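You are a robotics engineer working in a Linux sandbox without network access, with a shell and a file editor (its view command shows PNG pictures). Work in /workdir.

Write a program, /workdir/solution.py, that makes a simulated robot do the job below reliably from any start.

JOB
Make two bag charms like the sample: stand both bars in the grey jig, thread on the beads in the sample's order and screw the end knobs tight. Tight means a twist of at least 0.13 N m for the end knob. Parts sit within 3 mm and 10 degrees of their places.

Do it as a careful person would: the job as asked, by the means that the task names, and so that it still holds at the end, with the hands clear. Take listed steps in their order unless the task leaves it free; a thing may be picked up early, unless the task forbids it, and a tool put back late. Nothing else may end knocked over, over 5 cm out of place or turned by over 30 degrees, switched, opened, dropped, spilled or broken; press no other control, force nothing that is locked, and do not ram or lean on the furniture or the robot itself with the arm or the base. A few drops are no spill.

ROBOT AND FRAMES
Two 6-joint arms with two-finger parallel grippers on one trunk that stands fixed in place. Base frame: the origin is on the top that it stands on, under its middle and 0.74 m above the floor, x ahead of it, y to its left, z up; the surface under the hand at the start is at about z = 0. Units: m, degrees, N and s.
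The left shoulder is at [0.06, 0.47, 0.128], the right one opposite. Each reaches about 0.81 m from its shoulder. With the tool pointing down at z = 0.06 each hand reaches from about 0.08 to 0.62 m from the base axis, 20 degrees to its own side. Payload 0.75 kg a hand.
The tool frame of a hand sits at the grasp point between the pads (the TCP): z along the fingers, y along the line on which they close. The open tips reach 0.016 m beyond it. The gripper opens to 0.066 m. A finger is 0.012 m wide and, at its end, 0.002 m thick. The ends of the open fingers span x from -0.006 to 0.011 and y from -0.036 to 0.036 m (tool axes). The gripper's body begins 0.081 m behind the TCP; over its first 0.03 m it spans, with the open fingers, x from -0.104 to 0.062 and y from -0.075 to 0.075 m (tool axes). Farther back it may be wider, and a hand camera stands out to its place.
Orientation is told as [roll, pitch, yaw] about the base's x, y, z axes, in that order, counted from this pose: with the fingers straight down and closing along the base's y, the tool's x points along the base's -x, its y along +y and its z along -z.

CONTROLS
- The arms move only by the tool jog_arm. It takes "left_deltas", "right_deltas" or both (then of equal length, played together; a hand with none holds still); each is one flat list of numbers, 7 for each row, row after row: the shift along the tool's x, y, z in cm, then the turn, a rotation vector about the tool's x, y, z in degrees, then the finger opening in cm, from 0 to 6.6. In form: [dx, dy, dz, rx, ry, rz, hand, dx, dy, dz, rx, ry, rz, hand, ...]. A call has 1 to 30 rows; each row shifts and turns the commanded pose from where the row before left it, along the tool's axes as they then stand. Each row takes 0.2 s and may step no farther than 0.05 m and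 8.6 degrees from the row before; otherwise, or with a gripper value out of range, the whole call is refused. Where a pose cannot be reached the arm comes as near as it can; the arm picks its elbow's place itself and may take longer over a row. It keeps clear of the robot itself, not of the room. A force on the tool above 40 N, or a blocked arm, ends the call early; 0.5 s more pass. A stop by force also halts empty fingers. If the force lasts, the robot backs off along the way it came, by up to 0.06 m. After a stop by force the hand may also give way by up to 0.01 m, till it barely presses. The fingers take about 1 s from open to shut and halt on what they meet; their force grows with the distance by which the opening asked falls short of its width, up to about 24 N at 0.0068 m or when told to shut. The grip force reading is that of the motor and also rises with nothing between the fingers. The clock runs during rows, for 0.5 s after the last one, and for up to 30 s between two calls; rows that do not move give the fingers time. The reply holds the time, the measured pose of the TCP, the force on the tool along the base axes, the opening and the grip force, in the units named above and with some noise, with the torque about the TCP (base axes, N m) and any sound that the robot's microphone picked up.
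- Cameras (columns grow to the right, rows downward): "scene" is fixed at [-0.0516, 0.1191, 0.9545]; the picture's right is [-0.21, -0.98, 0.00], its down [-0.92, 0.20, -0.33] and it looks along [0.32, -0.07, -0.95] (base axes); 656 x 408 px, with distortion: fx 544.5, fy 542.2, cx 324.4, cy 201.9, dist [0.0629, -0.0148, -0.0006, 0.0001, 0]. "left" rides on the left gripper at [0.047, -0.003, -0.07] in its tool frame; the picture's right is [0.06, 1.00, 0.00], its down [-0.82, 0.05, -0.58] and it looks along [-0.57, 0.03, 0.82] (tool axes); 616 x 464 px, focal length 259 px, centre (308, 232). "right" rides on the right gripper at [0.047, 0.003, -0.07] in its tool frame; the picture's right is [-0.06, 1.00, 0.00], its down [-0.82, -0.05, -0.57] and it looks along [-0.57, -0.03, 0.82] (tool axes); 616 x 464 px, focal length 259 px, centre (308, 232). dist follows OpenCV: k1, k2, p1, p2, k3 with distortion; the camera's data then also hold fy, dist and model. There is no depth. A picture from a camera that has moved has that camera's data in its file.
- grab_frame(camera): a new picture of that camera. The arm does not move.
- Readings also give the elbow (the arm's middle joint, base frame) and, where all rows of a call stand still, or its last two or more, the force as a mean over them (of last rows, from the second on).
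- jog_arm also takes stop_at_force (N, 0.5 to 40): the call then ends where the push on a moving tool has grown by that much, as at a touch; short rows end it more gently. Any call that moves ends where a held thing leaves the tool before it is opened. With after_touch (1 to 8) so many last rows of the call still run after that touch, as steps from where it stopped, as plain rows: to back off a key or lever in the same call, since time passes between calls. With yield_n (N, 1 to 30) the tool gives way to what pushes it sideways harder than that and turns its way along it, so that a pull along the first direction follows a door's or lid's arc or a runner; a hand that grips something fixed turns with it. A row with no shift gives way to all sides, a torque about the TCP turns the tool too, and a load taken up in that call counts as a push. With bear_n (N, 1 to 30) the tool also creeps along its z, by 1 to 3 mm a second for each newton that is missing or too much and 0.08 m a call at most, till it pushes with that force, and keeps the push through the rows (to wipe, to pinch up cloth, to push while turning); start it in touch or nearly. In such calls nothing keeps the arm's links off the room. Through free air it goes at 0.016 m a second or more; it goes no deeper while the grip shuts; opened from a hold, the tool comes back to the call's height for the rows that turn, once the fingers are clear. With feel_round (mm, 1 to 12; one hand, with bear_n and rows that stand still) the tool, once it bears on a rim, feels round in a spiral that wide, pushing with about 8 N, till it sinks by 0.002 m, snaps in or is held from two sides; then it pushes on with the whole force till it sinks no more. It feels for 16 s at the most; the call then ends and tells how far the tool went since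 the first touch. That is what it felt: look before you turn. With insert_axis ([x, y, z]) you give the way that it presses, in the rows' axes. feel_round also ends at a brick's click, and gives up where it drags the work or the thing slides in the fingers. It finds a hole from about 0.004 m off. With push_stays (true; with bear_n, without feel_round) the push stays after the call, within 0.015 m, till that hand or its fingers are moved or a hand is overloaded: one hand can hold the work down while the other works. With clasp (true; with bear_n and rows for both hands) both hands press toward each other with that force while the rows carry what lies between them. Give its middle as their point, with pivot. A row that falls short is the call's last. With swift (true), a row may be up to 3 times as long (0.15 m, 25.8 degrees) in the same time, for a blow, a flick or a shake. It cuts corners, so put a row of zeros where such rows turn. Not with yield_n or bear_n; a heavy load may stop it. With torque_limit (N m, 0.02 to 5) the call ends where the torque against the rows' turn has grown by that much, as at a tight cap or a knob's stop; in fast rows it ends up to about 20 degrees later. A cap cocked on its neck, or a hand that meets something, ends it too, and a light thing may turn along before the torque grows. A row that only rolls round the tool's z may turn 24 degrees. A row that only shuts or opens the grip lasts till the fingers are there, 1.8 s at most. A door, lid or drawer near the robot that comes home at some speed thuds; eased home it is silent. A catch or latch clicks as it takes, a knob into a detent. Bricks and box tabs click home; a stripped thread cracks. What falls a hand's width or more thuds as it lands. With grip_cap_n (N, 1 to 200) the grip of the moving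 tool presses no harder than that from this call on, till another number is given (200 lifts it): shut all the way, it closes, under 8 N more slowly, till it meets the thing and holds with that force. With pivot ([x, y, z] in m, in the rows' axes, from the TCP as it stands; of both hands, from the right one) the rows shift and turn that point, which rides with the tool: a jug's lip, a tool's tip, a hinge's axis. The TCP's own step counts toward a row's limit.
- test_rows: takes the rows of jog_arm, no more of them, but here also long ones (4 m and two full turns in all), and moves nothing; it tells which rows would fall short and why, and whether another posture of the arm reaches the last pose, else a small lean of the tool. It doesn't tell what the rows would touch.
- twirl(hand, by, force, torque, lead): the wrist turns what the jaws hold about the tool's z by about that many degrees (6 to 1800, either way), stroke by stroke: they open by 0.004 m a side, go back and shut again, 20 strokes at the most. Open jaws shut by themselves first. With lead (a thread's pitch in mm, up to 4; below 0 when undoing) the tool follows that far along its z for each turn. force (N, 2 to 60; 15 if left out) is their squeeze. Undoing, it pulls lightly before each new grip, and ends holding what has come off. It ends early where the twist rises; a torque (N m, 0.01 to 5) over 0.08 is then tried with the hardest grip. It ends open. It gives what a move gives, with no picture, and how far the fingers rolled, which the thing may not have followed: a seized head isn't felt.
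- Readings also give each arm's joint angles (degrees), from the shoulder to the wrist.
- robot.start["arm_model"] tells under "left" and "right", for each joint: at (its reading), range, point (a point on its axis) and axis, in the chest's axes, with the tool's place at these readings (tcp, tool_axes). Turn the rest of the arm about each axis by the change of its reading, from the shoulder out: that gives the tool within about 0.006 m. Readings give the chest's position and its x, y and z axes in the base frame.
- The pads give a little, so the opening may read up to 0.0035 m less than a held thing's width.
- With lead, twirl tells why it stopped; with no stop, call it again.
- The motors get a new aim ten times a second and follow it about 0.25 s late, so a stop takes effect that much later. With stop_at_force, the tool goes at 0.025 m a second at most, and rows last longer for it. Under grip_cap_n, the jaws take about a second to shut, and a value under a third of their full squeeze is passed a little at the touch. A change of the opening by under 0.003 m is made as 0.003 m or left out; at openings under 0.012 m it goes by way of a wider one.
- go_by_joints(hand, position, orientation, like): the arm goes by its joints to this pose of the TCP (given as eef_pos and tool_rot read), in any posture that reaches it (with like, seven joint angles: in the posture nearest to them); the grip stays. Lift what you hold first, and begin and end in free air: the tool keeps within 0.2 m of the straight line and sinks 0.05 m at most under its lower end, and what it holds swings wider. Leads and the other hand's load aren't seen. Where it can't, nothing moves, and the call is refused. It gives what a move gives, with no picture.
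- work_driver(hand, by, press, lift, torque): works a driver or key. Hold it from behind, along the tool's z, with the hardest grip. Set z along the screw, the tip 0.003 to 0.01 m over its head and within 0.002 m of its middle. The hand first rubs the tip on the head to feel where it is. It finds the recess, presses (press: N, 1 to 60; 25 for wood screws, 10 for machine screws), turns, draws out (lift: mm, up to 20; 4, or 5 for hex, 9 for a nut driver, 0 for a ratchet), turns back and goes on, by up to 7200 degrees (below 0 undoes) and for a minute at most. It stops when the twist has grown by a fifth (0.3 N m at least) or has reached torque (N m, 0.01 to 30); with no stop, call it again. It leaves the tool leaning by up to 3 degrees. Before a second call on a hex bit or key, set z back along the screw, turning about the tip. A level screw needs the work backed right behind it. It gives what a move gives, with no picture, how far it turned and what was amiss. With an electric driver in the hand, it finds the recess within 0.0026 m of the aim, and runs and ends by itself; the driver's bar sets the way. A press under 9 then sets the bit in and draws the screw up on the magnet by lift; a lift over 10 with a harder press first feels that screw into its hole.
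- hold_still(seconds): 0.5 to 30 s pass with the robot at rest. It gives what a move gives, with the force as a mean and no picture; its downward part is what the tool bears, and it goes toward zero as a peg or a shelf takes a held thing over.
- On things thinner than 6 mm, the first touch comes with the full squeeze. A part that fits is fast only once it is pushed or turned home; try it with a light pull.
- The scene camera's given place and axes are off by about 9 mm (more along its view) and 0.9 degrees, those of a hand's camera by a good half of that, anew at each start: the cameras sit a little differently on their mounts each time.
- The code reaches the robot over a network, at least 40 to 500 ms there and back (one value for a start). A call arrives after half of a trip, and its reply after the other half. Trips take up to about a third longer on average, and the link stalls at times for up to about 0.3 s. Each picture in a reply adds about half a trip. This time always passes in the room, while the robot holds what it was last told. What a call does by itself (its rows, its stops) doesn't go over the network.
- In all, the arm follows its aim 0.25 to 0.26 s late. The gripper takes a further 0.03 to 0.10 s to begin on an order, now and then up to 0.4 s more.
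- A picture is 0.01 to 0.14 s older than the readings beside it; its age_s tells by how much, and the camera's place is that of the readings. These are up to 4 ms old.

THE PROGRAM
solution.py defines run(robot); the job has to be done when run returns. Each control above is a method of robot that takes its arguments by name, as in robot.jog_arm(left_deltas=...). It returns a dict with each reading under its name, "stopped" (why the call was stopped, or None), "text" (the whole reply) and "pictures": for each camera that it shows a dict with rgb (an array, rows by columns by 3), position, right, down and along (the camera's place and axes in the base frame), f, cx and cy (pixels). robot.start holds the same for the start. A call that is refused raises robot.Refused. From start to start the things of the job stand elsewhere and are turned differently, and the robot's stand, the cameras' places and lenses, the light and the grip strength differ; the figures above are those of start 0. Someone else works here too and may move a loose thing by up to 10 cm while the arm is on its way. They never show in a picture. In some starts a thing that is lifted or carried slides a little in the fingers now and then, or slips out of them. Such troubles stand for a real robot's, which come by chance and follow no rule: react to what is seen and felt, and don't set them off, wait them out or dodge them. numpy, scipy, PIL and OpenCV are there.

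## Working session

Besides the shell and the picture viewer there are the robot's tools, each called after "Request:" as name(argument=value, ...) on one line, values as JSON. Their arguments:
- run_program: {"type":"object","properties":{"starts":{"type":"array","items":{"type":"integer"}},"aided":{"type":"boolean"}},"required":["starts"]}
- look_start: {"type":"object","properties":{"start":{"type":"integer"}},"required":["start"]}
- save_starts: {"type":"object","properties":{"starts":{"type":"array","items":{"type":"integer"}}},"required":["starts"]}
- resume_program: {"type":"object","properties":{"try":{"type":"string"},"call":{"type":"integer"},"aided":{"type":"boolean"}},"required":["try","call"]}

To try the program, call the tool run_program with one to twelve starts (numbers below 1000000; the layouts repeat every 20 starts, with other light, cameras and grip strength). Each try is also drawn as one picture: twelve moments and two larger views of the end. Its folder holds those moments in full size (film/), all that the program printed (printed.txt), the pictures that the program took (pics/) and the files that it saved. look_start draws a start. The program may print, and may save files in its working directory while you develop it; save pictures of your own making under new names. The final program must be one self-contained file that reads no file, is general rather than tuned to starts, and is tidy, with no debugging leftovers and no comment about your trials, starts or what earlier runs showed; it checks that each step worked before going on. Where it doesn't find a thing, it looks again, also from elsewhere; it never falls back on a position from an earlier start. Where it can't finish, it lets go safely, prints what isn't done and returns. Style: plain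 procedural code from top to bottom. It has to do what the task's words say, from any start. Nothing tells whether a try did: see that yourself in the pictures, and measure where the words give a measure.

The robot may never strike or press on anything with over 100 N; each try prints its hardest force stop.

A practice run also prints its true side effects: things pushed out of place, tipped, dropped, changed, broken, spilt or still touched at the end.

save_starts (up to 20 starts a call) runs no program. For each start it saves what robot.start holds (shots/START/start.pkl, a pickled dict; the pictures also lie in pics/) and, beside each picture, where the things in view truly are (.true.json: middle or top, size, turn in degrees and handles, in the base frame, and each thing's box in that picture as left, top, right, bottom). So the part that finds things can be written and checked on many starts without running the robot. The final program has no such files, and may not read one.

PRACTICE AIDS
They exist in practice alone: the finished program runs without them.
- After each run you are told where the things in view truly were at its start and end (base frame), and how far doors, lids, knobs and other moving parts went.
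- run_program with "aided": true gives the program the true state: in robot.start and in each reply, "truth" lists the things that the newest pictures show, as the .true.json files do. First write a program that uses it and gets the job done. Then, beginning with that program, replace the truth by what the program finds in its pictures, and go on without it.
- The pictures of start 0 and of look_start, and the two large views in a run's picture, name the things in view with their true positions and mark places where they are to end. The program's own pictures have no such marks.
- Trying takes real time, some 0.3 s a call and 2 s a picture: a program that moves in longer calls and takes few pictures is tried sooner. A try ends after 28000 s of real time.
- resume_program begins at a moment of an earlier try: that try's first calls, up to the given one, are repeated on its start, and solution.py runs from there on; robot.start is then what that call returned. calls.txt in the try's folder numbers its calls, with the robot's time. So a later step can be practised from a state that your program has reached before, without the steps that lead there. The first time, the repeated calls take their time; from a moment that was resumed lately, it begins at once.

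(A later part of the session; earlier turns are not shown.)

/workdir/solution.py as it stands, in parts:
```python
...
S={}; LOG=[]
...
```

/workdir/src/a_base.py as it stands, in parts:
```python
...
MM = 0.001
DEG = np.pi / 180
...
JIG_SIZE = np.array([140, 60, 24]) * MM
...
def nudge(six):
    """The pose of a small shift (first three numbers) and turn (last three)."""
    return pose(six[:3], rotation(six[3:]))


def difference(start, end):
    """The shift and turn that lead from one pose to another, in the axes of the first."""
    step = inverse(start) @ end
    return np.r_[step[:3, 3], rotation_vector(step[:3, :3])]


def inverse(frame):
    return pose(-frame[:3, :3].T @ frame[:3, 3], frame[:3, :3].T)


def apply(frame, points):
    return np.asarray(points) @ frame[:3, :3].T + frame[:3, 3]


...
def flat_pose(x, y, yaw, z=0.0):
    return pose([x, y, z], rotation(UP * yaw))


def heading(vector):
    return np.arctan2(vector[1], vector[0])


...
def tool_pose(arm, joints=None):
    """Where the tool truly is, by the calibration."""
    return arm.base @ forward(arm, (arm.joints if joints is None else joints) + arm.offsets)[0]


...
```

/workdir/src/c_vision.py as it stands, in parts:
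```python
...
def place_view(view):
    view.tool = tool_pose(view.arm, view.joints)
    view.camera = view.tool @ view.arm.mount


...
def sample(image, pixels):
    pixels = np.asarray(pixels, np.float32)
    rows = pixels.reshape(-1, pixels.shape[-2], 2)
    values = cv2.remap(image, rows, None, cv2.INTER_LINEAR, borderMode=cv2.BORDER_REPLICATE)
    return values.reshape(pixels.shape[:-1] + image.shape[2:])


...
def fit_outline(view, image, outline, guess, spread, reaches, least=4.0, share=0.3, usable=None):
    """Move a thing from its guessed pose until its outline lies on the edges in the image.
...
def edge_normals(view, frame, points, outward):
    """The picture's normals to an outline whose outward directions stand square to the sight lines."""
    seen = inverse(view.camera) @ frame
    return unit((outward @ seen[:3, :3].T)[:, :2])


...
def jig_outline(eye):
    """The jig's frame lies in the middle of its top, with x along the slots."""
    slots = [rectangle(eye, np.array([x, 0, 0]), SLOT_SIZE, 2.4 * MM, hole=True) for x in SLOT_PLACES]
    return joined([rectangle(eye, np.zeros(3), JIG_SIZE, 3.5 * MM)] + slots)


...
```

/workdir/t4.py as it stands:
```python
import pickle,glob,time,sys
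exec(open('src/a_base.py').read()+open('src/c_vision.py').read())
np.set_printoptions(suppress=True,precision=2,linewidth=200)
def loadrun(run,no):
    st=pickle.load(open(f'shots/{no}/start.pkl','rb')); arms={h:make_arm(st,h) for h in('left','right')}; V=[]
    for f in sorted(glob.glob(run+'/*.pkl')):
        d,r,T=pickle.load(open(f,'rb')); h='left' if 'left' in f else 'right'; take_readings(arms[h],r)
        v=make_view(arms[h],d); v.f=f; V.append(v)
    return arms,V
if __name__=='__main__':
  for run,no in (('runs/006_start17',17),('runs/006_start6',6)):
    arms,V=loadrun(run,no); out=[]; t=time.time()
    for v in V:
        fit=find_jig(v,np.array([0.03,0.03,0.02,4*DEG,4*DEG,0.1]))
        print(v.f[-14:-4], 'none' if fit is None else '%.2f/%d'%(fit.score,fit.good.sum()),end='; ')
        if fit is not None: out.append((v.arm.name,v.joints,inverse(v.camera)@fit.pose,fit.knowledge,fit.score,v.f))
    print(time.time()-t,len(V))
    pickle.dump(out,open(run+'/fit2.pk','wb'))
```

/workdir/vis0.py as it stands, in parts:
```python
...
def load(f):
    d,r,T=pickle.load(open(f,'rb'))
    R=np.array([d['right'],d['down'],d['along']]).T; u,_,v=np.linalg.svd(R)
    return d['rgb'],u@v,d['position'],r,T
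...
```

```bash
cd /workdir; cat t2.py; cat exp6.py; cat mk.py crop.py; ls runs runs/005_start0 runs/004_start0
```

```text
from vis0 import *
def qfine(K,r,h):
    q=np.radians(r[h+'_joint angles'])[J6]; p=np.array(r[h+'_eef_pos']); R=rpy2R(r[h+'_tool_rot'])
    p0,Ra,J=K.fk(q); e=np.r_[p-p0,R2rv(R@Ra.T)]
    W=np.r_[[1e4]*3,[573]*3]
    A=np.vstack([J*W[:,None],np.eye(6)*573]); return q+np.linalg.lstsq(A,np.r_[e*W,np.zeros(6)],rcond=None)[0], e
if __name__=='__main__':
 for run in ['runs/006_start17','runs/006_start6']:
  LOG,st=pickle.load(open(run+'/log.pk','rb')); o=pickle.load(open(run+'/fit.pk','rb'))
  j=find(st,'beading jig')[0]
  for h in ('left','right'):
    K=Kin(st,h); D=[]; E=[]
    for f,(R2,t2,P,tg,n) in o.items():
        if h not in f or len(P)<0.86*132: continue
        rgb,R,t,r,_=load(f); q,e=qfine(K,r,h); E.append(e)
        p,Rt=np.array(r[h+'_eef_pos']),rpy2R(r[h+'_tool_rot'])
        D.append((f,q,p,Rt,Rt.T@R,Rt.T@(t-p),P,tg,n,R2,t2))
    print(run,h,len(D),'fk err mm',np.abs(E).max(0)*1000)
    Rc=Rot.from_matrix([d[4] for d in D]).mean().as_matrix(); tc=np.mean([d[5] for d in D],0)
    def cam(v,d,mode):
        q,p,Rt=d[1:4]
        if 'q' in mode:
            dq=v[9:15].copy()
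            if 'g' in mode:
                _,_,J=K.fk(q); dq=dq+v[21:27]*J[2]*3
            p0,Ra,_=K.fk(q); p1,Rb,_=K.fk(q+dq)
            Rt=Rb@Ra.T@Rt
            if 'o' not in mode: p=p+p1-p0
        if 'b' in mode:
            Rt=rv2R(v[15:18])@Rt; p=p+v[18:21]
        return Rt@rv2R(v[3:6])@Rc, p+Rt@(tc+v[6:9])
    for mode in ['','b','q','qo','qb','qg','qgb']:
        def res(v,per=False):
            Rj=Rz(np.radians(j['yaw'])+v[2]); cj=np.array(j['centre'])*[1,1,0]+[v[0],v[1],0]; out=[]
            for d in D:
                R,t=cam(v,d,mode); out.append(np.sum((proj(R,t,d[6]@Rj.T+cj)-d[7])*d[8],1)[::4])
            if per: return out
            return np.r_[np.concatenate(out),v[:2]/0.0003*3,v[2]/0.005*3,v[3:]/0.1]
        r=least_squares(res,np.zeros(27),loss='soft_l1'); v=r.x
        print('  %4s rms px %.2f'%(mode,np.sqrt(np.mean(np.concatenate(res(v,True))**2))),'cam',np.degrees(v[3:6]),v[6:9]*1000,'dq',np.degrees(v[9:15]),'b',np.degrees(v[15:18]),v[18:21]*1000,'g',np.degrees(v[21:27]))
np.set_printoptions(suppress=True,precision=1,linewidth=200)
def run(robot):
    init(robot)
    move(robot,'right',[0.3,-0.36,0.3],rpy2R([0,0,0]))
    for h,R,P in (('left',Rot.from_euler('z',-65,degrees=True).as_matrix()@rpy2R([0,-25,0]),np.array([0.22,-0.03,0.11])),('right',rpy2R([0,0,5]),np.array([0.22,-0.03,0.06]))):
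        K=S['k'+h]
        move(robot,h,P+[0,0,0.12],R)
        u=P-K.pt[0]; u[2]=0; u/=np.linalg.norm(u); A=np.array([u,[-u[1],u[0],0],[0,0,1]])
        def st(tag,tg):
            r=S['r']; e=np.array(r[h+'_eef_pos'])-tg; Rr=rpy2R(r[h+'_tool_rot'])
            print(tag,'err',A@e*1000,'cmd-meas',A@(S[h][0]-r[h+'_eef_pos'])*1000,'rot',A@np.degrees(R2rv(Rr@R.T)),'F',A@r[h+'_force']); return e
        for trial in range(3):
            tg=P+[0.01*trial,0,0.03]
            move(robot,h,tg+[0,0,0.05],R); move(robot,h,tg,R); e=st('arr',tg)
            if trial==0:
                for i in range(8):
                    move(robot,h,S[h][0]-e,R); e=st('hover',tg)
            if trial==1:
                for i in range(10):
                    tg=tg-[0,0,0.003]
                    move(robot,h,S[h][0]-e*[0.8,0.8,0.5]-[0,0,0.003],R); e=st('desc',tg)
                for i in range(4):
                    robot.hold_still(seconds=1); S['r']=robot.hold_still(seconds=0.5); st('still',tg)
            if trial==2:
                for i in range(5):
                    c=S[h][0]-e; rows=[]
                    qc=K.ik(c,R,qread(h))
                    for k,a in enumerate(np.linspace(1,0,9)):
                        d=np.radians([0.4,1.3,-0.8,0.5,0.6,0.5])*a*(-1)**k
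                        p1,R1,_=K.fk(qc+d); rows+=rows_to(h,p1,R1)
                    play(robot,h,rows); e=st('dith',tg)
        move(robot,h,P+[0,0,0.15],R); move(robot,h,[0.3,0.36*(1 if h=='left' else -1),0.3],rpy2R([0,0,0]))
import sys,cv2,numpy as np,glob
out=sys.argv[1]; nc=int(sys.argv[2]); sc=float(sys.argv[3]); fs=sys.argv[4:]
ims=[]
for f in fs:
    im=cv2.imread(f); im=cv2.resize(im,(int(616*sc),int(464*sc)),interpolation=cv2.INTER_AREA if sc<1 else cv2.INTER_CUBIC)
    cv2.putText(im,f.split('/')[-1][:-4],(5,18),0,0.55,(0,0,255),1 if sc<0.8 else 2); ims.append(im)
while len(ims)%nc: ims.append(np.zeros_like(ims[0]))
cv2.imwrite(out,np.vstack([np.hstack(ims[i:i+nc]) for i in range(0,len(ims),nc)]))
import sys,cv2,numpy as np
# crop.py out scale nc file:x0,y0,w,h ...
out=sys.argv[1]; sc=float(sys.argv[2]); nc=int(sys.argv[3]); ims=[]
for a in sys.argv[4:]:
    f,b=a.split(':'); x,y,w,h=map(int,b.split(','))
    im=cv2.imread(f)[y:y+h,x:x+w]; im=cv2.resize(im,None,fx=sc,fy=sc,interpolation=cv2.INTER_CUBIC)
    ims.append(im)
H=max(i.shape[0] for i in ims); W=max(i.shape[1] for i in ims)
ims=[np.pad(i,((0,H-i.shape[0]),(0,W-i.shape[1]),(0,0))) for i in ims]
while len(ims)%nc: ims.append(np.zeros_like(ims[0]))
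cv2.imwrite(out,np.vstack([np.hstack(ims[i:i+nc]) for i in range(0,len(ims),nc)]))
runs:
002_start1
003_start0
004_start0
005_start0
006_start17
006_start6
007_start17
008_start17

runs/004_start0:
a_jig.pkl
a_jig.png
b_jig.pkl
b_jig.png
c_knob.pkl
c_knob.png
calls.txt
d_bar.pkl
d_bar.png
e_bar.pkl
e_bar.png
f_bead.pkl
f_bead.png
film
film.png
g_bead.pkl
g_bead.png
h_bead.pkl
h_bead.png
i_shut.pkl
i_shut.png
pics
printed.txt
solution.py

runs/005_start0:
a_bar.pkl
a_bar.png
b_bar.pkl
b_bar.png
c_bar.pkl
c_bar.png
calls.txt
d_bar.pkl
d_bar.png
e_bar.pkl
e_bar.png
f_bar.pkl
f_bar.png
film
film.png
g_scene.pkl
g_scene.png
pics
printed.txt
solution.py
```

View /workdir/start0/pics/000_scene.png

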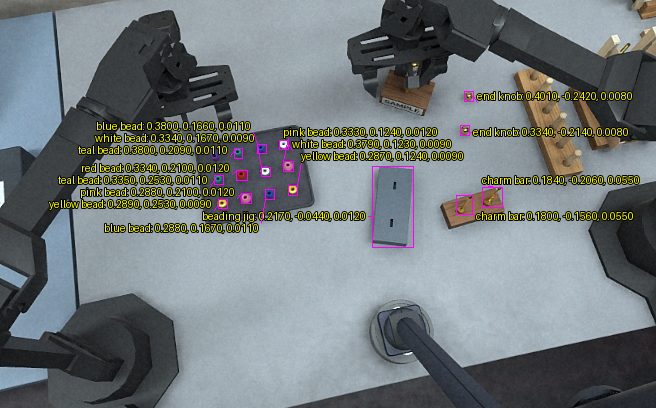

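```bash
cd /workdir; python mk.py v/a.png 3 0.8 runs/004_start0/[a-i]_*.png; python mk.py v/b.png 3 0.8 runs/005_start0/[a-f]_*.png; python - <<'E'
import pickle
st=pickle.load(open('shots/0/start.pkl','rb'))
for h in ('left','right'):
    for k,v in st['arm_model'][h].items(): print(h,k,v)
print(st.keys())
E
```

```text
left at [38.92, 0.09, 0.0, 91.77, 0.05, 89.05, 38.75]
left range [[-175.0, 175.0], [-104.0, 70.0], [0.0, 0.0], [2.0, 178.0], [-175.0, 175.0], [-105.0, 126.0], [-175.0, 175.0]]
left point [[0.06, 0.47, -0.048], [0.06, 0.47, 0.0], [0.06, 0.47, 0.0], [0.1067, 0.4323, 0.2999], [0.2622, 0.3067, 0.2935], [0.34, 0.2439, 0.2902], [0.3386, 0.2449, 0.1855]]
left axis [[0.0, 0.0, -1.0], [0.6282, 0.778, 0.0], [0.0, 0.0, 0.0], [0.6282, 0.778, 0.0], [-0.7776, 0.6279, 0.0325], [0.6282, 0.7781, -0.0008], [0.0129, -0.0093, 0.9999]]
left slides [False, False, False, False, False, False, False]
left tcp [0.3375, 0.2458, 0.0905]
left tool_axes [[-0.9999, 0.0021, 0.0121], [0.0022, 1.0, 0.0093], [-0.0121, 0.0093, -0.9999]]
right at [54.85, 31.96, 0.0, 45.5, 0.0, 103.54, 54.58]
right range [[-175.0, 175.0], [-104.0, 70.0], [0.0, 0.0], [2.0, 178.0], [-175.0, 175.0], [-105.0, 126.0], [-175.0, 175.0]]
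right point [[0.06, -0.47, -0.048], [0.06, -0.47, 0.0], [0.06, -0.47, 0.0], [0.1805, -0.2989, 0.223], [0.2929, -0.1392, 0.2665], [0.3491, -0.0594, 0.2882], [0.348, -0.0609, 0.1835]]
right axis [[0.0, 0.0, 1.0], [-0.8177, 0.5757, 0.0], [0.0, 0.0, 0.0], [-0.8177, 0.5757, 0.0], [0.562, 0.7981, 0.2172], [-0.8177, 0.5757, 0.0001], [-0.01, -0.0141, -0.9999]]
right slides [False, False, False, False, False, False, False]
right tcp [0.3472, -0.0622, 0.0885]
right tool_axes [[-1.0, -0.0039, 0.0093], [-0.004, 0.9999, -0.0141], [-0.0092, -0.0141, -0.9999]]
dict_keys(['stopped', 'text', 'time_s', 'left_eef_pos', 'left_tool_rot', 'left_force', 'left_torque', 'left_grip_width', 'left_grip_force', 'left_joint angles', 'left_elbow', 'right_eef_pos', 'right_tool_rot', 'right_force', 'right_torque', 'right_grip_width', 'right_grip_force', 'right_joint angles', 'right_elbow', 'chest position', 'chest axes', 'pictures', 'arm_model'])
```

View /workdir/v/a.png

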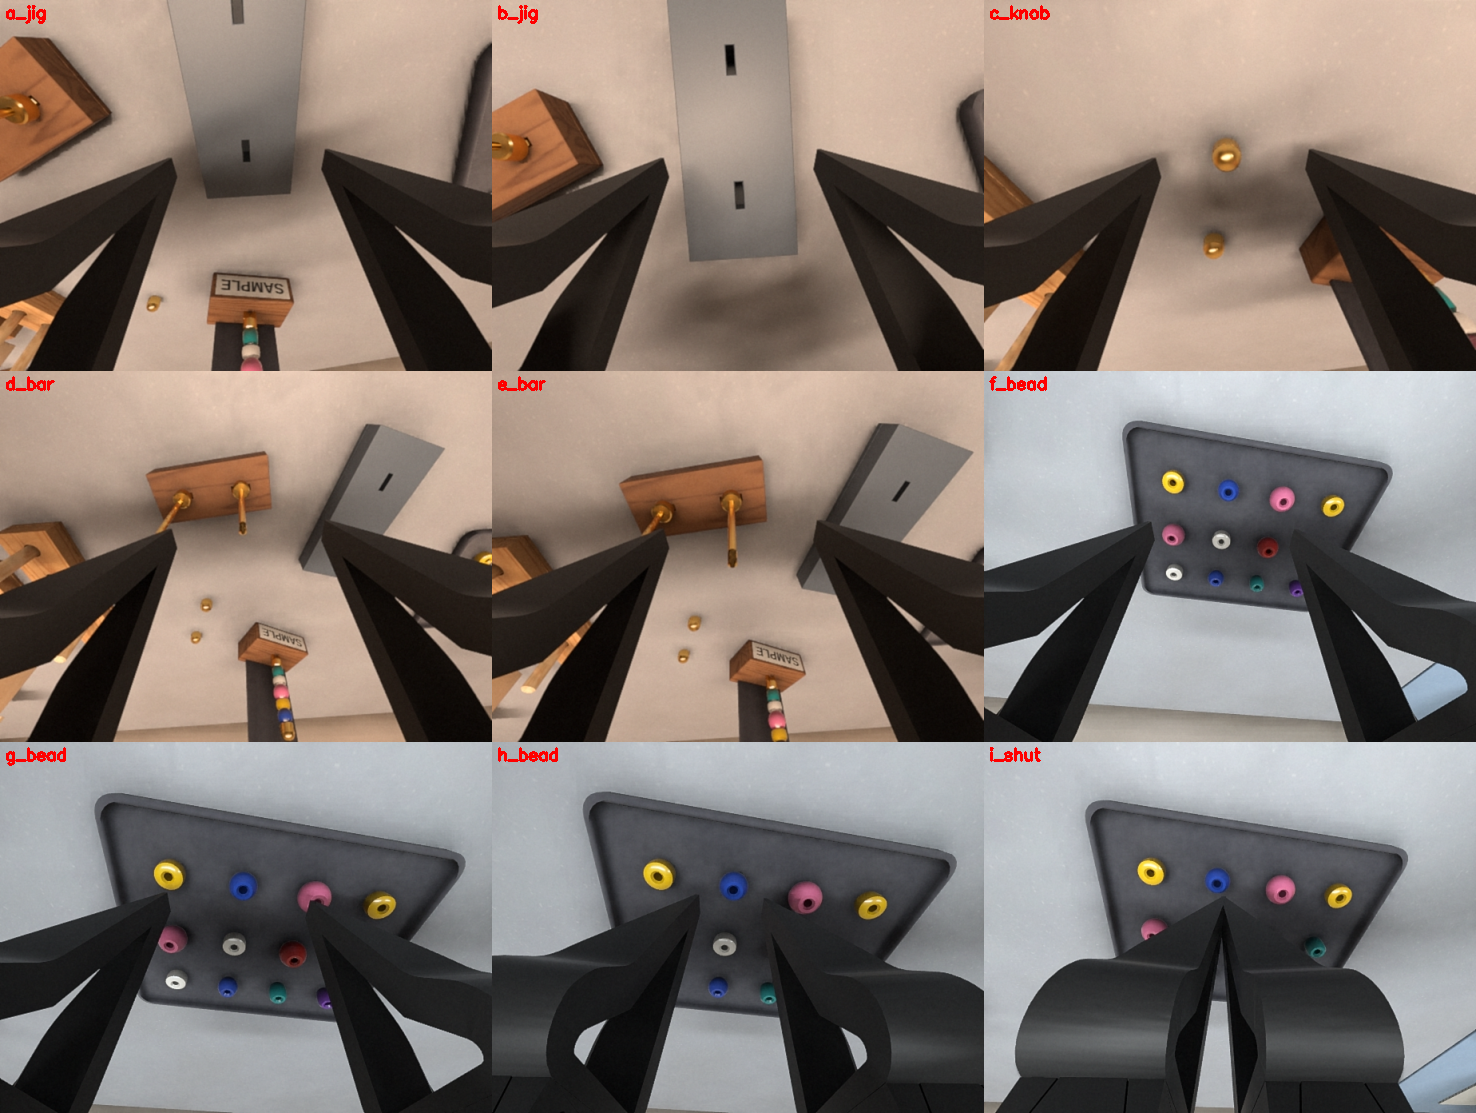

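View /workdir/v/b.png

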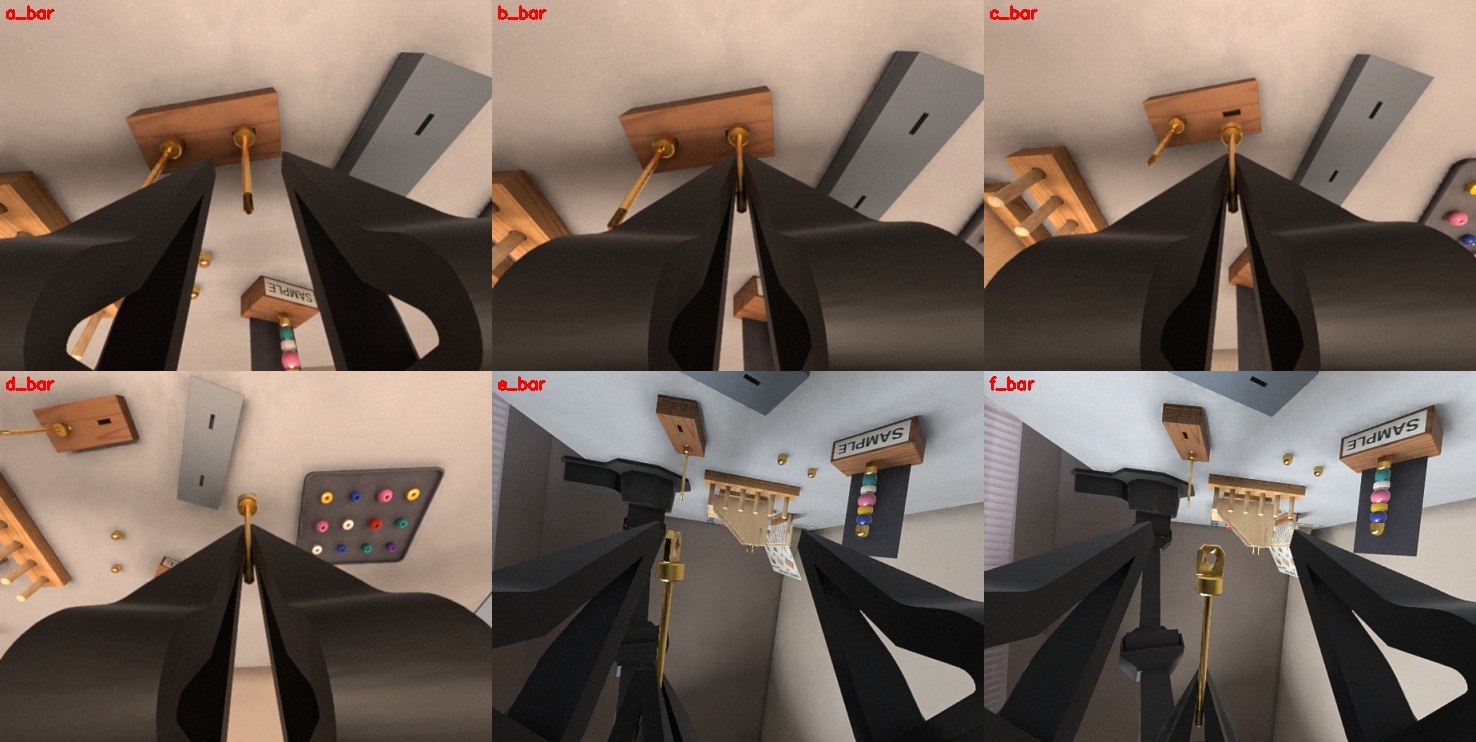

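```bash
cd /workdir; cat runs/006_start17/solution.py | sed -n '/^def run/,$p'; cat > t5.py <<'E'
from t4 import *
def calib(arm, S, jig0):
    spread=np.r_[np.radians([3,2,2,5,2,2]), [5*MM]*3,[0.6*DEG]*3, [5*MM]*3,[0.3*DEG]*3, 0.05,0.05,0.3]
    Ws=[]
    for q,seen,K in S:
        C=np.linalg.inv(K+np.eye(6))+np.diag(np.square([0.3*MM]*3+[0.1*DEG]*3))
        Ws.append(np.linalg.cholesky(np.linalg.inv(C)).T)
    def setv(v):
        v=v*spread
        arm.offsets=v[:6]; arm.mount=arm.told_mount@nudge(v[6:12]); arm.base=nudge(v[12:18])
        return jig0@flat_pose(*v[18:21])
    def res(v):
        jig=setv(v)
        out=[]
        for (q,seen,K),W in zip(S,Ws):
            r=W@miss(arm,q,seen,jig); out.append(r/(1+r@r/25)**0.25)
        return np.r_[np.concatenate(out),v]
    r=least_squares(res,np.zeros(21),method='lm')
    return setv(r.x), r.x*spread
def miss(arm,q,seen,jig):
    m=tool_pose(arm,q)@arm.mount@seen
    if m[:3,0]@jig[:3,0]<0: jig=jig@flat_pose(0,0,np.pi)
    return difference(m,jig)
if __name__=='__main__':
  for run,no in (('runs/006_start17',17),('runs/006_start6',6)):
    arms,V=loadrun(run,no); F=pickle.load(open(run+'/fit2.pk','rb'))
    for h in arms:
        arm=arms[h]; S=[(f[1],f[2],f[3]) for f in F if f[0]==h and f[4]>0.85]
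        m=tool_pose(arm,S[0][0])@arm.mount@S[0][1]; jig0=flat_pose(m[0,3],m[1,3],heading(m[:3,0]),JIG_SIZE[2])
        t=time.time(); jig,v=calib(arm,S,jig0); 
        print(run,h,len(S),'t %.1f'%(time.time()-t),'dq',v[:6]/DEG,'cam',v[6:9]/MM,v[9:12]/DEG,'base',v[12:15]/MM,v[15:18]/DEG,jig[:3,3]/MM)
        M=np.array([miss(arm,q,s,jig) for q,s,K in S])/([MM]*3+[DEG]*3); print(' rms',np.sqrt((M**2).mean(0)),'med',np.median(np.abs(M),0))
        S2=[];sc=[]
        for v in V:
            if v.arm is not arm: continue
            place_view(v)
            fit=fit_outline(v,v.smooth,jig_outline,jig,np.array([2*MM]*3+[0.7*DEG]*3),(3,2,1.5),share=0.2)
            sc.append(fit.score)
            if fit.score>0.75: S2.append((v.joints,inverse(v.camera)@fit.pose,fit.knowledge))
        print(np.array(sc))
        jig,v=calib(arm,S2,jig); 
        print(run,h,len(S2),'dq',v[:6]/DEG,'cam',v[6:9]/MM,v[9:12]/DEG,'base',v[12:15]/MM,v[15:18]/DEG,jig[:3,3]/MM)
        M=np.array([miss(arm,q,s,jig) for q,s,K in S2])/([MM]*3+[DEG]*3); print(' rms',np.sqrt((M**2).mean(0)),'med',np.median(np.abs(M),0))
        pickle.dump((S2,jig),open(run+f'/S2_{h}.pk','wb'))
E
python t5.py
```

```text
def run(robot):
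    init(robot)
    rng=np.random.default_rng(1)
    jig=np.array(find(robot.start,'beading jig')[0]['centre'])
    for h,o,sg in (('right','left',-1),('left','right',1)):
        move(robot,o,S[o][0]+[0,0,0.03],S[o][1])
        move(robot,o,[0.3,-sg*0.36,0.3],rpy2R([0,0,0]))
        K=S['k'+h]; n=0
        while n<36:
            yaw=rng.uniform(-100,100)-sg*45; tilt=rng.uniform(-25,30)
            R=rpy2R([0,tilt,0]); R=Rot.from_euler('z',yaw,degrees=True).as_matrix()@R
            d=R@np.array([-0.57*0+rng.uniform(-0.25,-0.1),rng.uniform(-0.3,0.3),1]); d/=np.linalg.norm(d)
            z=rng.uniform(0.17,0.24)
            cam=jig-d*(z+0.07-0.024)/-d[2]
            p=cam-R@[0.047,0,-0.07]
            if p[0]<0.16 or p[2]<0.16: continue
            q=K.ik(p,R,qread(h))
            if q is None or q[2]<np.radians(25) or abs(q[3])>1.3 or q[4]<0.5 or q[4]>2.1 or abs(q[5])>2.8: continue
            r=move(robot,h,p,R,hold=2)
            r=robot.hold_still(seconds=0.5); S['r']=r
            snap(robot,h,f'{h}_{n:02d}'); n+=1
            if n%6==0:
                for k,dd in enumerate(([0.02,0,0],[0,0.02,0],[0,0,0.02],[-0.02,0,0],[0,-0.02,0],[0,0,-0.02])):
                    if n%12==0:
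                        if K.ik(p+dd,R,q) is None: continue
                        move(robot,h,p+dd,R); move(robot,h,p,R,hold=2); snap(robot,h,f'{h}_{n-1:02d}_{k}')
    pickle.dump((LOG,{k:v for k,v in robot.start.items() if k!='pictures'}),open('log.pk','wb'))
runs/006_start17 left 42 t 1.4 dq [-1.13 -0.43  0.03  7.38  1.65 -1.43] cam [-0.54 -2.41  1.22] [-0.02  0.01  0.17] base [ 0.37  0.03 -2.38] [ 0.01 -0.35  0.  ] [183.31 -26.54  24.  ]
 rms [0.37 0.32 2.27 0.37 1.59 0.14] med [0.2  0.27 0.59 0.27 0.34 0.09]
[1.   0.99 0.99 0.73 0.95 0.72 0.97 0.73 0.99 0.97 0.99 0.88 0.85 0.88 0.85 0.86 0.85 0.86 0.67 0.96 0.94 0.9  0.53 0.96 0.99 0.99 0.97 0.9  0.71 0.82 0.85 0.86 0.88 0.88 0.83 0.86 0.97 0.94 0.98
 0.95 0.94 0.98 0.96 0.98 0.97 0.79 0.93 0.96 0.96 0.96 0.96 0.97 0.97 0.96]
runs/006_start17 left 48 dq [-0.26 -0.23 -0.07  7.28  1.58 -1.47] cam [-0.1  -2.63  1.52] [-0.04 -0.06  0.12] base [ 0.07  0.02 -0.29] [-0.03 -0.2   0.  ] [176.36 -28.86  24.  ]
 rms [0.26 0.28 0.73 0.2  0.21 0.12] med [0.2  0.17 0.49 0.09 0.19 0.09]
runs/006_start17 right 42 t 1.3 dq [-0.1  -1.48  0.42 -0.72  0.5  -0.75] cam [-1.84  4.2   2.46] [ 0.08  0.02 -0.04] base [-0.05  0.02 -7.02] [-0.96  0.56 -0.  ] [201.89 -17.36  24.  ]
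 rms [0.38 0.32 1.37 0.91 1.5  0.15] med [0.24 0.17 0.8  0.38 0.39 0.07]
[0.79 0.99 0.95 0.99 0.8  1.   0.7  0.95 0.71 0.83 0.89 0.82 0.78 0.69 0.75 0.76 0.82 0.82 0.85 0.92 0.97 0.55 0.89 0.92 0.93 0.95 0.76 0.9  0.66 0.99 0.99 0.99 0.99 0.96 0.99 0.97 0.99 0.94 0.85
 0.98 0.91 0.99 0.74 0.82 0.82 0.88 0.73 0.84 0.84 0.84 0.85 0.82 0.84 0.9 ]
runs/006_start17 right 46 dq [-0.08 -1.01  0.41 -0.72  0.43 -0.71] cam [-2.17  3.91  2.28] [0.01 0.07 0.  ] base [ 0.    0.   -4.78] [-0.67  0.21  0.  ] [201.53 -17.85  24.  ]
 rms [0.27 0.3  0.62 0.23 0.38 0.15] med [0.2  0.22 0.34 0.15 0.26 0.09]
runs/006_start6 left 43 t 1.4 dq [-0.8   0.02  0.38  5.58 -0.82  2.09] cam [-2.67  1.03 -0.8 ] [-0.4   0.19 -0.06] base [0.24 0.15 2.41] [-0.27 -0.32  0.  ] [191.5  -20.78  24.  ]
 rms [0.51 0.42 1.17 1.29 0.45 0.12] med [0.28 0.32 0.8  0.8  0.29 0.06]
[0.93 0.92 0.92 0.86 0.77 0.89 0.89 0.84 0.93 0.95 0.99 0.99 0.99 0.98 0.99 0.99 0.98 0.98 0.8  0.63 0.98 0.98 0.97 0.92 0.88 0.88 0.98 0.99 0.99 0.9  0.9  0.91 0.92 0.91 0.93 0.9  1.   0.92 0.84
 0.9  0.9  0.98 1.   0.94 0.93 0.95 0.73 0.77 0.77 0.74 0.75 0.73]
runs/006_start6 left 47 dq [-0.24  0.16  0.39  5.58 -0.82  2.1 ] cam [-2.69  1.01 -0.98] [-0.44  0.2  -0.05] base [0.05 0.01 3.28] [-0.48 -0.3   0.  ] [186.45 -21.73  24.  ]
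 rms [0.42 0.37 0.86 0.44 0.31 0.09] med [0.22 0.32 0.64 0.29 0.25 0.04]
runs/006_start6 right 39 t 1.1 dq [ 0.52 -0.55  0.12 -3.09  0.61  0.24] cam [0.12 0.72 3.74] [-0.18 -0.2  -0.11] base [-0.13  0.07 -6.17] [-0.69 -0.33  0.  ] [201.13 -16.15  24.  ]
 rms [0.34 0.32 2.06 1.67 1.6  0.23] med [0.27 0.2  0.9  0.58 0.18 0.04]
[0.8  0.89 0.97 0.92 0.75 0.8  0.88 0.94 0.51 0.86 0.87 0.71 0.67 0.69 0.7  0.69 0.7  0.71 0.88 0.81 0.97 0.73 0.99 0.96 0.82 0.68 0.76 0.8  0.99 0.92 0.89 0.9  0.9  0.9  0.89 0.9  0.79 0.98 0.98
 0.99 0.65 0.74 0.88 0.87 0.94 0.94 0.97 0.94 0.94 0.94 0.95 0.96 0.95 0.96]
runs/006_start6 right 42 dq [ 0.18 -0.38  0.08 -3.1   0.6   0.2 ] cam [-0.1   0.05  3.82] [-0.28 -0.13 -0.07] base [-0.03  0.01 -5.34] [-0.58 -0.4   0.  ] [203.83 -17.12  24.  ]
 rms [0.29 0.29 0.59 0.24 0.18 0.09] med [0.18 0.19 0.37 0.15 0.12 0.04]
```

```bash
cd /workdir; cat > dbg.py <<'E'
def draw_fit(view,fit,scale=3,pad=25,extra=()):
    P=np.vstack([fit.pixels]); lo=np.maximum(P.min(0)-pad,0).astype(int); hi=np.minimum(P.max(0)+pad,[615,463]).astype(int)
    im=np.clip(view.rgb,0,255).astype(np.uint8)[lo[1]:hi[1],lo[0]:hi[0],::-1]
    if scale is None: scale=480/max(im.shape[:2])
    im=cv2.resize(im,None,fx=scale,fy=scale,interpolation=cv2.INTER_CUBIC)
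    for p,g,s in zip(fit.pixels,fit.good,fit.shown):
        c=(0,255,0) if g else (0,0,255) if s else (255,0,0)
        cv2.circle(im,tuple(np.round(((p-lo+0.5)*scale-0.5)*16).astype(int)),16,c,-1,cv2.LINE_AA,4)
    for p in extra: cv2.circle(im,tuple(np.round(((p-lo+0.5)*scale-0.5)*16).astype(int)),24,(255,0,255),-1,cv2.LINE_AA,4)
    return im
def tile(ims,nc,out='v/a.png',labels=None):
    H=max(i.shape[0] for i in ims); W=max(i.shape[1] for i in ims)
    ims=[np.pad(i,((0,H-i.shape[0]+2),(0,W-i.shape[1]+2),(0,0))) for i in ims]
    for i,l in zip(ims,labels or []): cv2.putText(i,str(l),(3,14),0,0.45,(0,255,255),1,cv2.LINE_AA)
    while len(ims)%nc: ims.append(np.zeros_like(ims[0]))
    cv2.imwrite(out,np.vstack([np.hstack(ims[i:i+nc]) for i in range(0,len(ims),nc)]))
E
cat > t6.py <<'E'
from t5 import *
exec(open('dbg.py').read())
ims=[];L=[]
for run,no in (('runs/006_start17',17),('runs/006_start6',6)):
    arms,V=loadrun(run,no)
    for h in arms:
        arm=arms[h]; S,jig=pickle.load(open(run+f'/S2_{h}.pk','rb')); jig,v=calib(arm,S,jig); n=0
        for v in V:
            if v.arm is not arm or v.f.count('_')>2: continue
            place_view(v)
            fit=fit_outline(v,v.smooth,jig_outline,jig,np.array([2*MM]*3+[0.7*DEG]*3),(3,2,1.5),share=0.2)
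            if fit.score<0.8 and n<3: ims.append(draw_fit(v,fit,None)); L.append(v.f[-20:]+' %.2f'%fit.score); n+=1
tile(ims,4,labels=L)
E
python t6.py
```

```text
(no output)
```

View /workdir/v/a.png

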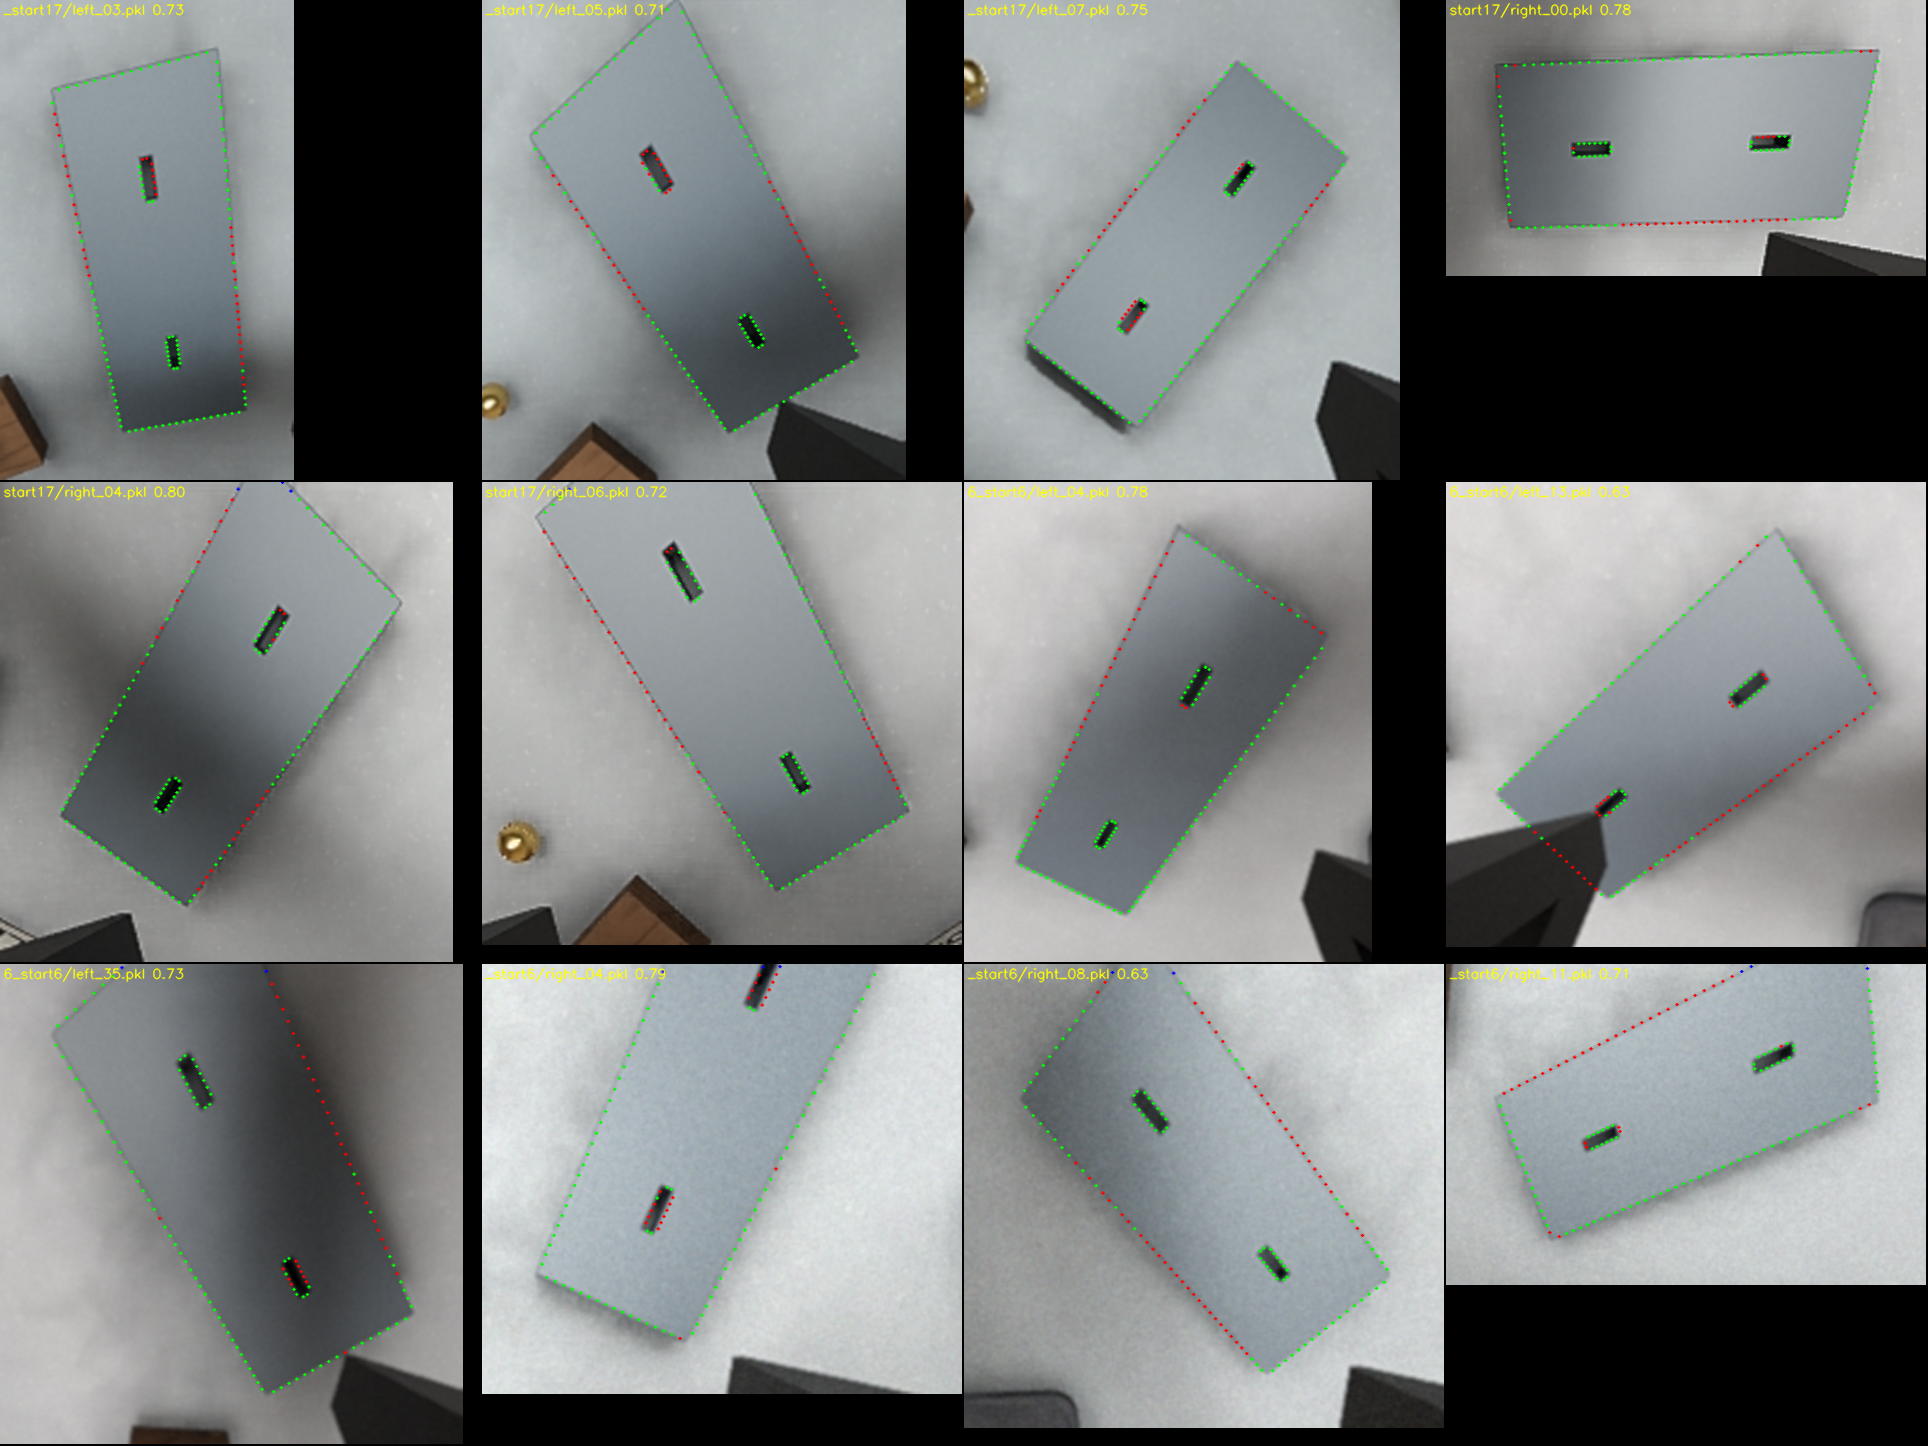

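```bash
cd /workdir; cat > t6.py <<'E'
from t5 import *
exec(open('dbg.py').read())
ims=[];L=[]
for run,no,names in (('runs/006_start17',17,['left_03','right_06']),('runs/006_start6',6,['right_08','right_11','left_04'])):
    arms,V=loadrun(run,no)
    for h in arms:
        arm=arms[h]; S,jig=pickle.load(open(run+f'/S2_{h}.pk','rb')); jig,v=calib(arm,S,jig); n=0
        for v in V:
            if v.arm is not arm or v.f.split('/')[-1][:-4] not in names: continue
            place_view(v)
            fit=fit_outline(v,v.smooth,jig_outline,jig,np.array([2*MM]*3+[0.7*DEG]*3),(3,2,1.5),share=0.2)
            pts,out=jig_outline(apply(inverse(fit.pose),v.camera[:3,3])); nrm=edge_normals(v,fit.pose,pts,out)
            m=np.sum((fit.edges-fit.pixels)*nrm,1); print(v.f,apply(inverse(fit.pose),v.camera[:3,3])/MM); print(m[:114].round(1))
            prof=sample(v.rgb,fit.pixels[:,None]+nrm[:,None]*np.arange(-6,6.1,0.5)[:,None])
            ims.append(cv2.resize(np.clip(prof,0,255).astype(np.uint8)[:,:,::-1],None,fx=8,fy=5,interpolation=cv2.INTER_NEAREST)); ims[-1][::3,100]=(0,0,255)
tile(ims,5)
E
python t6.py; python - <<'E'
import json,glob
for n in range(20):
    T=json.load(open(glob.glob(f'/workdir/shots/{n}/pics/*scene.true.json')[0]))
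    T=T if isinstance(T,list) else T.get('things',T)
    print(n,[t['size'] for t in T if t['name']=='beading jig'])
E
```

```text
runs/006_start17/left_03.pkl [ 42.27   9.53 230.56]
[-0.4 -0.2  0.   0.   0.  -0.  -0.1 -0.1 -0.1  0.2 -0.1 -0.  -0.1 -0.   0.   0.1 -0.1  0.1 -1.7 -1.7 -1.7 -0.  -1.6 -1.7 -1.6 -1.7 -0.  -1.7 -1.7  0.3 -1.7  0.3 -1.7 -1.6 -1.3 -1.5  0.1  0.1  0.2
  0.3  0.3  0.5  0.3  0.2  0.4  0.6  0.4  0.7  0.5  0.1  0.   0.3  0.2  0.1  0.   0.1 -0.1 -0.  -0.3  0.  -0.2  0.1 -0.1  0.1  0.   0.1  0.  -0.   0.1  0.   0.1  0.1 -0.1  0.   0.3  0.1  0.4  0.7
 -0.8 -0.1 -1.2 -1.2  1.5  1.   0.9  1.1  1.4  1.4  1.2  0.9  0.6 -1.   1.1  0.6 -1.1  1.3 -1.2 -0.8 -0.5 -0.7 -0.2 -0.3 -0.5 -0.1 -0.5 -0.2  0.3 -0.1  0.2 -0.   0.1 -0.1 -0.2 -0.5]
runs/006_start17/right_06.pkl [  8.48 -14.94 248.39]
[-1.2 -1.6 -1.2 -1.2 -1.7 -1.7 -1.2 -1.2 -1.2 -1.7 -1.2 -1.2 -1.2  0.2  0.1 -0.   0.1 -1.3 -1.4 -1.2 -1.1 -1.2 -1.1 -1.1 -1.1 -1.2 -1.2 -1.4 -1.5 -1.4 -1.3 -1.4 -1.5 -1.3 -1.4 -1.5 -1.6 -1.2 -1.6
  0.   0.2 -1.6  0.2  0.1  0.4  0.2 -1.7  0.   0.   0.5 -0.1  0.1  0.   0.  -0.  -0.1 -0.1 -0.   0.1  0.  -0.1  0.1  0.1  0.2  0.1 -0.   0.3  0.1  0.1 -0.   0.   0.1  0.4  0.1  0.7  0.6  1.1  1.1
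  1.1 -0.9 -0.9 -0.7 -0.9 -1.  -1.  -0.5 -0.6 -0.6 -0.6 -0.4 -0.3 -0.3 -0.3 -0.3 -0.3 -0.2 -0.2 -0.2 -0.2 -0.3 -0.1 -0.2 -0.1 -0.  -0.1 -0.2  0.1 -1.3 -1.2 -1.2 -1.2 -1.6 -1.2 -1.2]
runs/006_start6/left_04.pkl [ 82.    38.93 209.06]
[ 1.7 -1.2  1.5  0.7  1.4 -0.4 -1.2  1.  -0.3 -0.3  0.   0.  -0.1  0.  -0.  -0.  -0.2 -0.9 -1.  -1.1 -0.9 -1.2 -1.2 -1.2 -1.4  1.1  1.4  1.5  1.2  1.1  1.3  1.1  0.7  0.8  1.1  0.9  0.9  0.7  1.
  0.9  0.9  0.7  0.6  0.2  0.1  0.5  0.7  0.5  0.9  0.9  0.5  0.3  0.5  0.6  0.4  0.3  0.   0.1  0.1  0.2 -0.1 -0.2 -0.1 -0.  -0.   0.   0.  -0.1 -0.1 -0.3 -0.2 -0.1 -0.2 -0.   0.1  0.2  0.2  0.1
  0.2 -0.   0.1  0.2  0.2  0.1  0.1  0.4  0.1  0.1  0.1  0.2 -0.1 -0.2  0.1  0.1 -0.1 -0.2 -0.  -0.  -0.   0.2 -0.1 -0.3  0.4 -0.3  0.3  0.3  0.1  0.1  0.2 -0.2 -0.1  0.   0.1  0.1]
runs/006_start6/right_08.pkl [ 38.08 -11.1  250.4 ]
[-1.7 -1.7 -0.5 -1.7 -1.7 -1.7  0.1  0.6 -0.1  0.3  0.4  0.5  0.2  0.4  0.1  0.  -0.1 -0.2  0.2  0.2  0.2  0.2  0.7  0.6 -1.6  0.5 -1.4  0.6  0.7 -1.5  0.6 -1.2 -1.5  0.6  0.7 -1.5 -1.5 -1.2 -1.2
 -1.3 -0.9 -1.2 -1.2 -0.9 -1.1 -1.3 -1.4 -1.  -1.7  1.1 -1.6 -1.3  0.8  1.1  0.6  0.2  0.1 -0.1 -0.1 -0.3 -0.1  0.1  0.   0.1  0.1 -0.2  0.   0.1  0.2 -0.   0.2  0.1 -0.3 -0.   0.2  0.1  0.2  0.3
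  0.3 -1.6 -1.6  0.4 -1.6  0.3  0.4 -1.7 -1.7 -1.6 -1.7 -1.5 -1.5 -1.3 -1.4 -1.3 -1.7 -1.4 -1.4 -1.5 -1.5 -1.7  0.5  0.6  0.4 -1.7 -1.7 -1.5 -1.7 -1.7  0.4  0.3  0.4 -1.2 -1.7 -1.7]
runs/006_start6/right_11.pkl [ 37.55 -13.09 256.12]
[-0.5 -0.3 -0.1  0.1  0.5  0.   0.2  0.2  0.   0.3  0.2 -0.5 -0.2 -0.  -0.2 -0.1  1.7  1.2 -0.6 -0.7 -0.5 -0.3 -0.5 -0.6 -0.5 -0.4 -0.3 -0.3 -0.4 -0.1 -0.3  0.1 -0.  -0.1 -0.2 -0.2 -0.  -0.1 -0.2
 -0.1 -0.2 -0.   0.   0.1 -0.4 -0.4 -0.  -0.1 -0.2 -0.6 -0.1  0.1 -0.1 -0.5 -0.4  1.3  1.   0.2  0.   0.3 -0.1  0.3  0.3  0.1  0.3  0.   0.  -0.1  0.2 -0.1  0.2 -1.6 -1.1 -0.6 -1.2 -1.7 -1.7 -1.7
 -1.2 -1.2 -1.7 -1.2 -1.6 -1.2 -1.4 -1.6 -1.7 -1.7  0.8 -1.5 -1.3 -1.2 -1.2 -1.  -1.  -1.1 -1.3 -1.3 -1.3 -1.3 -1.5 -1.6 -1.4 -1.3 -1.4 -1.4 -1.3 -1.5 -1.5 -1.5 -1.4 -1.4 -1.7  0.9]
0 [[0.14, 0.06, 0.024]]
1 [[0.14, 0.06, 0.024]]
2 [[0.14, 0.06, 0.024]]
3 [[0.14, 0.06, 0.024]]
4 [[0.14, 0.06, 0.024]]
5 [[0.14, 0.06, 0.024]]
6 [[0.14, 0.06, 0.024]]
7 [[0.14, 0.06, 0.024]]
8 [[0.14, 0.06, 0.024]]
9 [[0.14, 0.06, 0.024]]
10 [[0.14, 0.06, 0.024]]
11 [[0.14, 0.06, 0.024]]
12 [[0.14, 0.06, 0.024]]
13 [[0.14, 0.06, 0.024]]
14 [[0.14, 0.06, 0.024]]
15 [[0.14, 0.06, 0.024]]
16 [[0.14, 0.06, 0.024]]
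17 [[0.14, 0.06, 0.024]]
18 [[0.14, 0.06, 0.024]]
19 [[0.14, 0.06, 0.024]]
```

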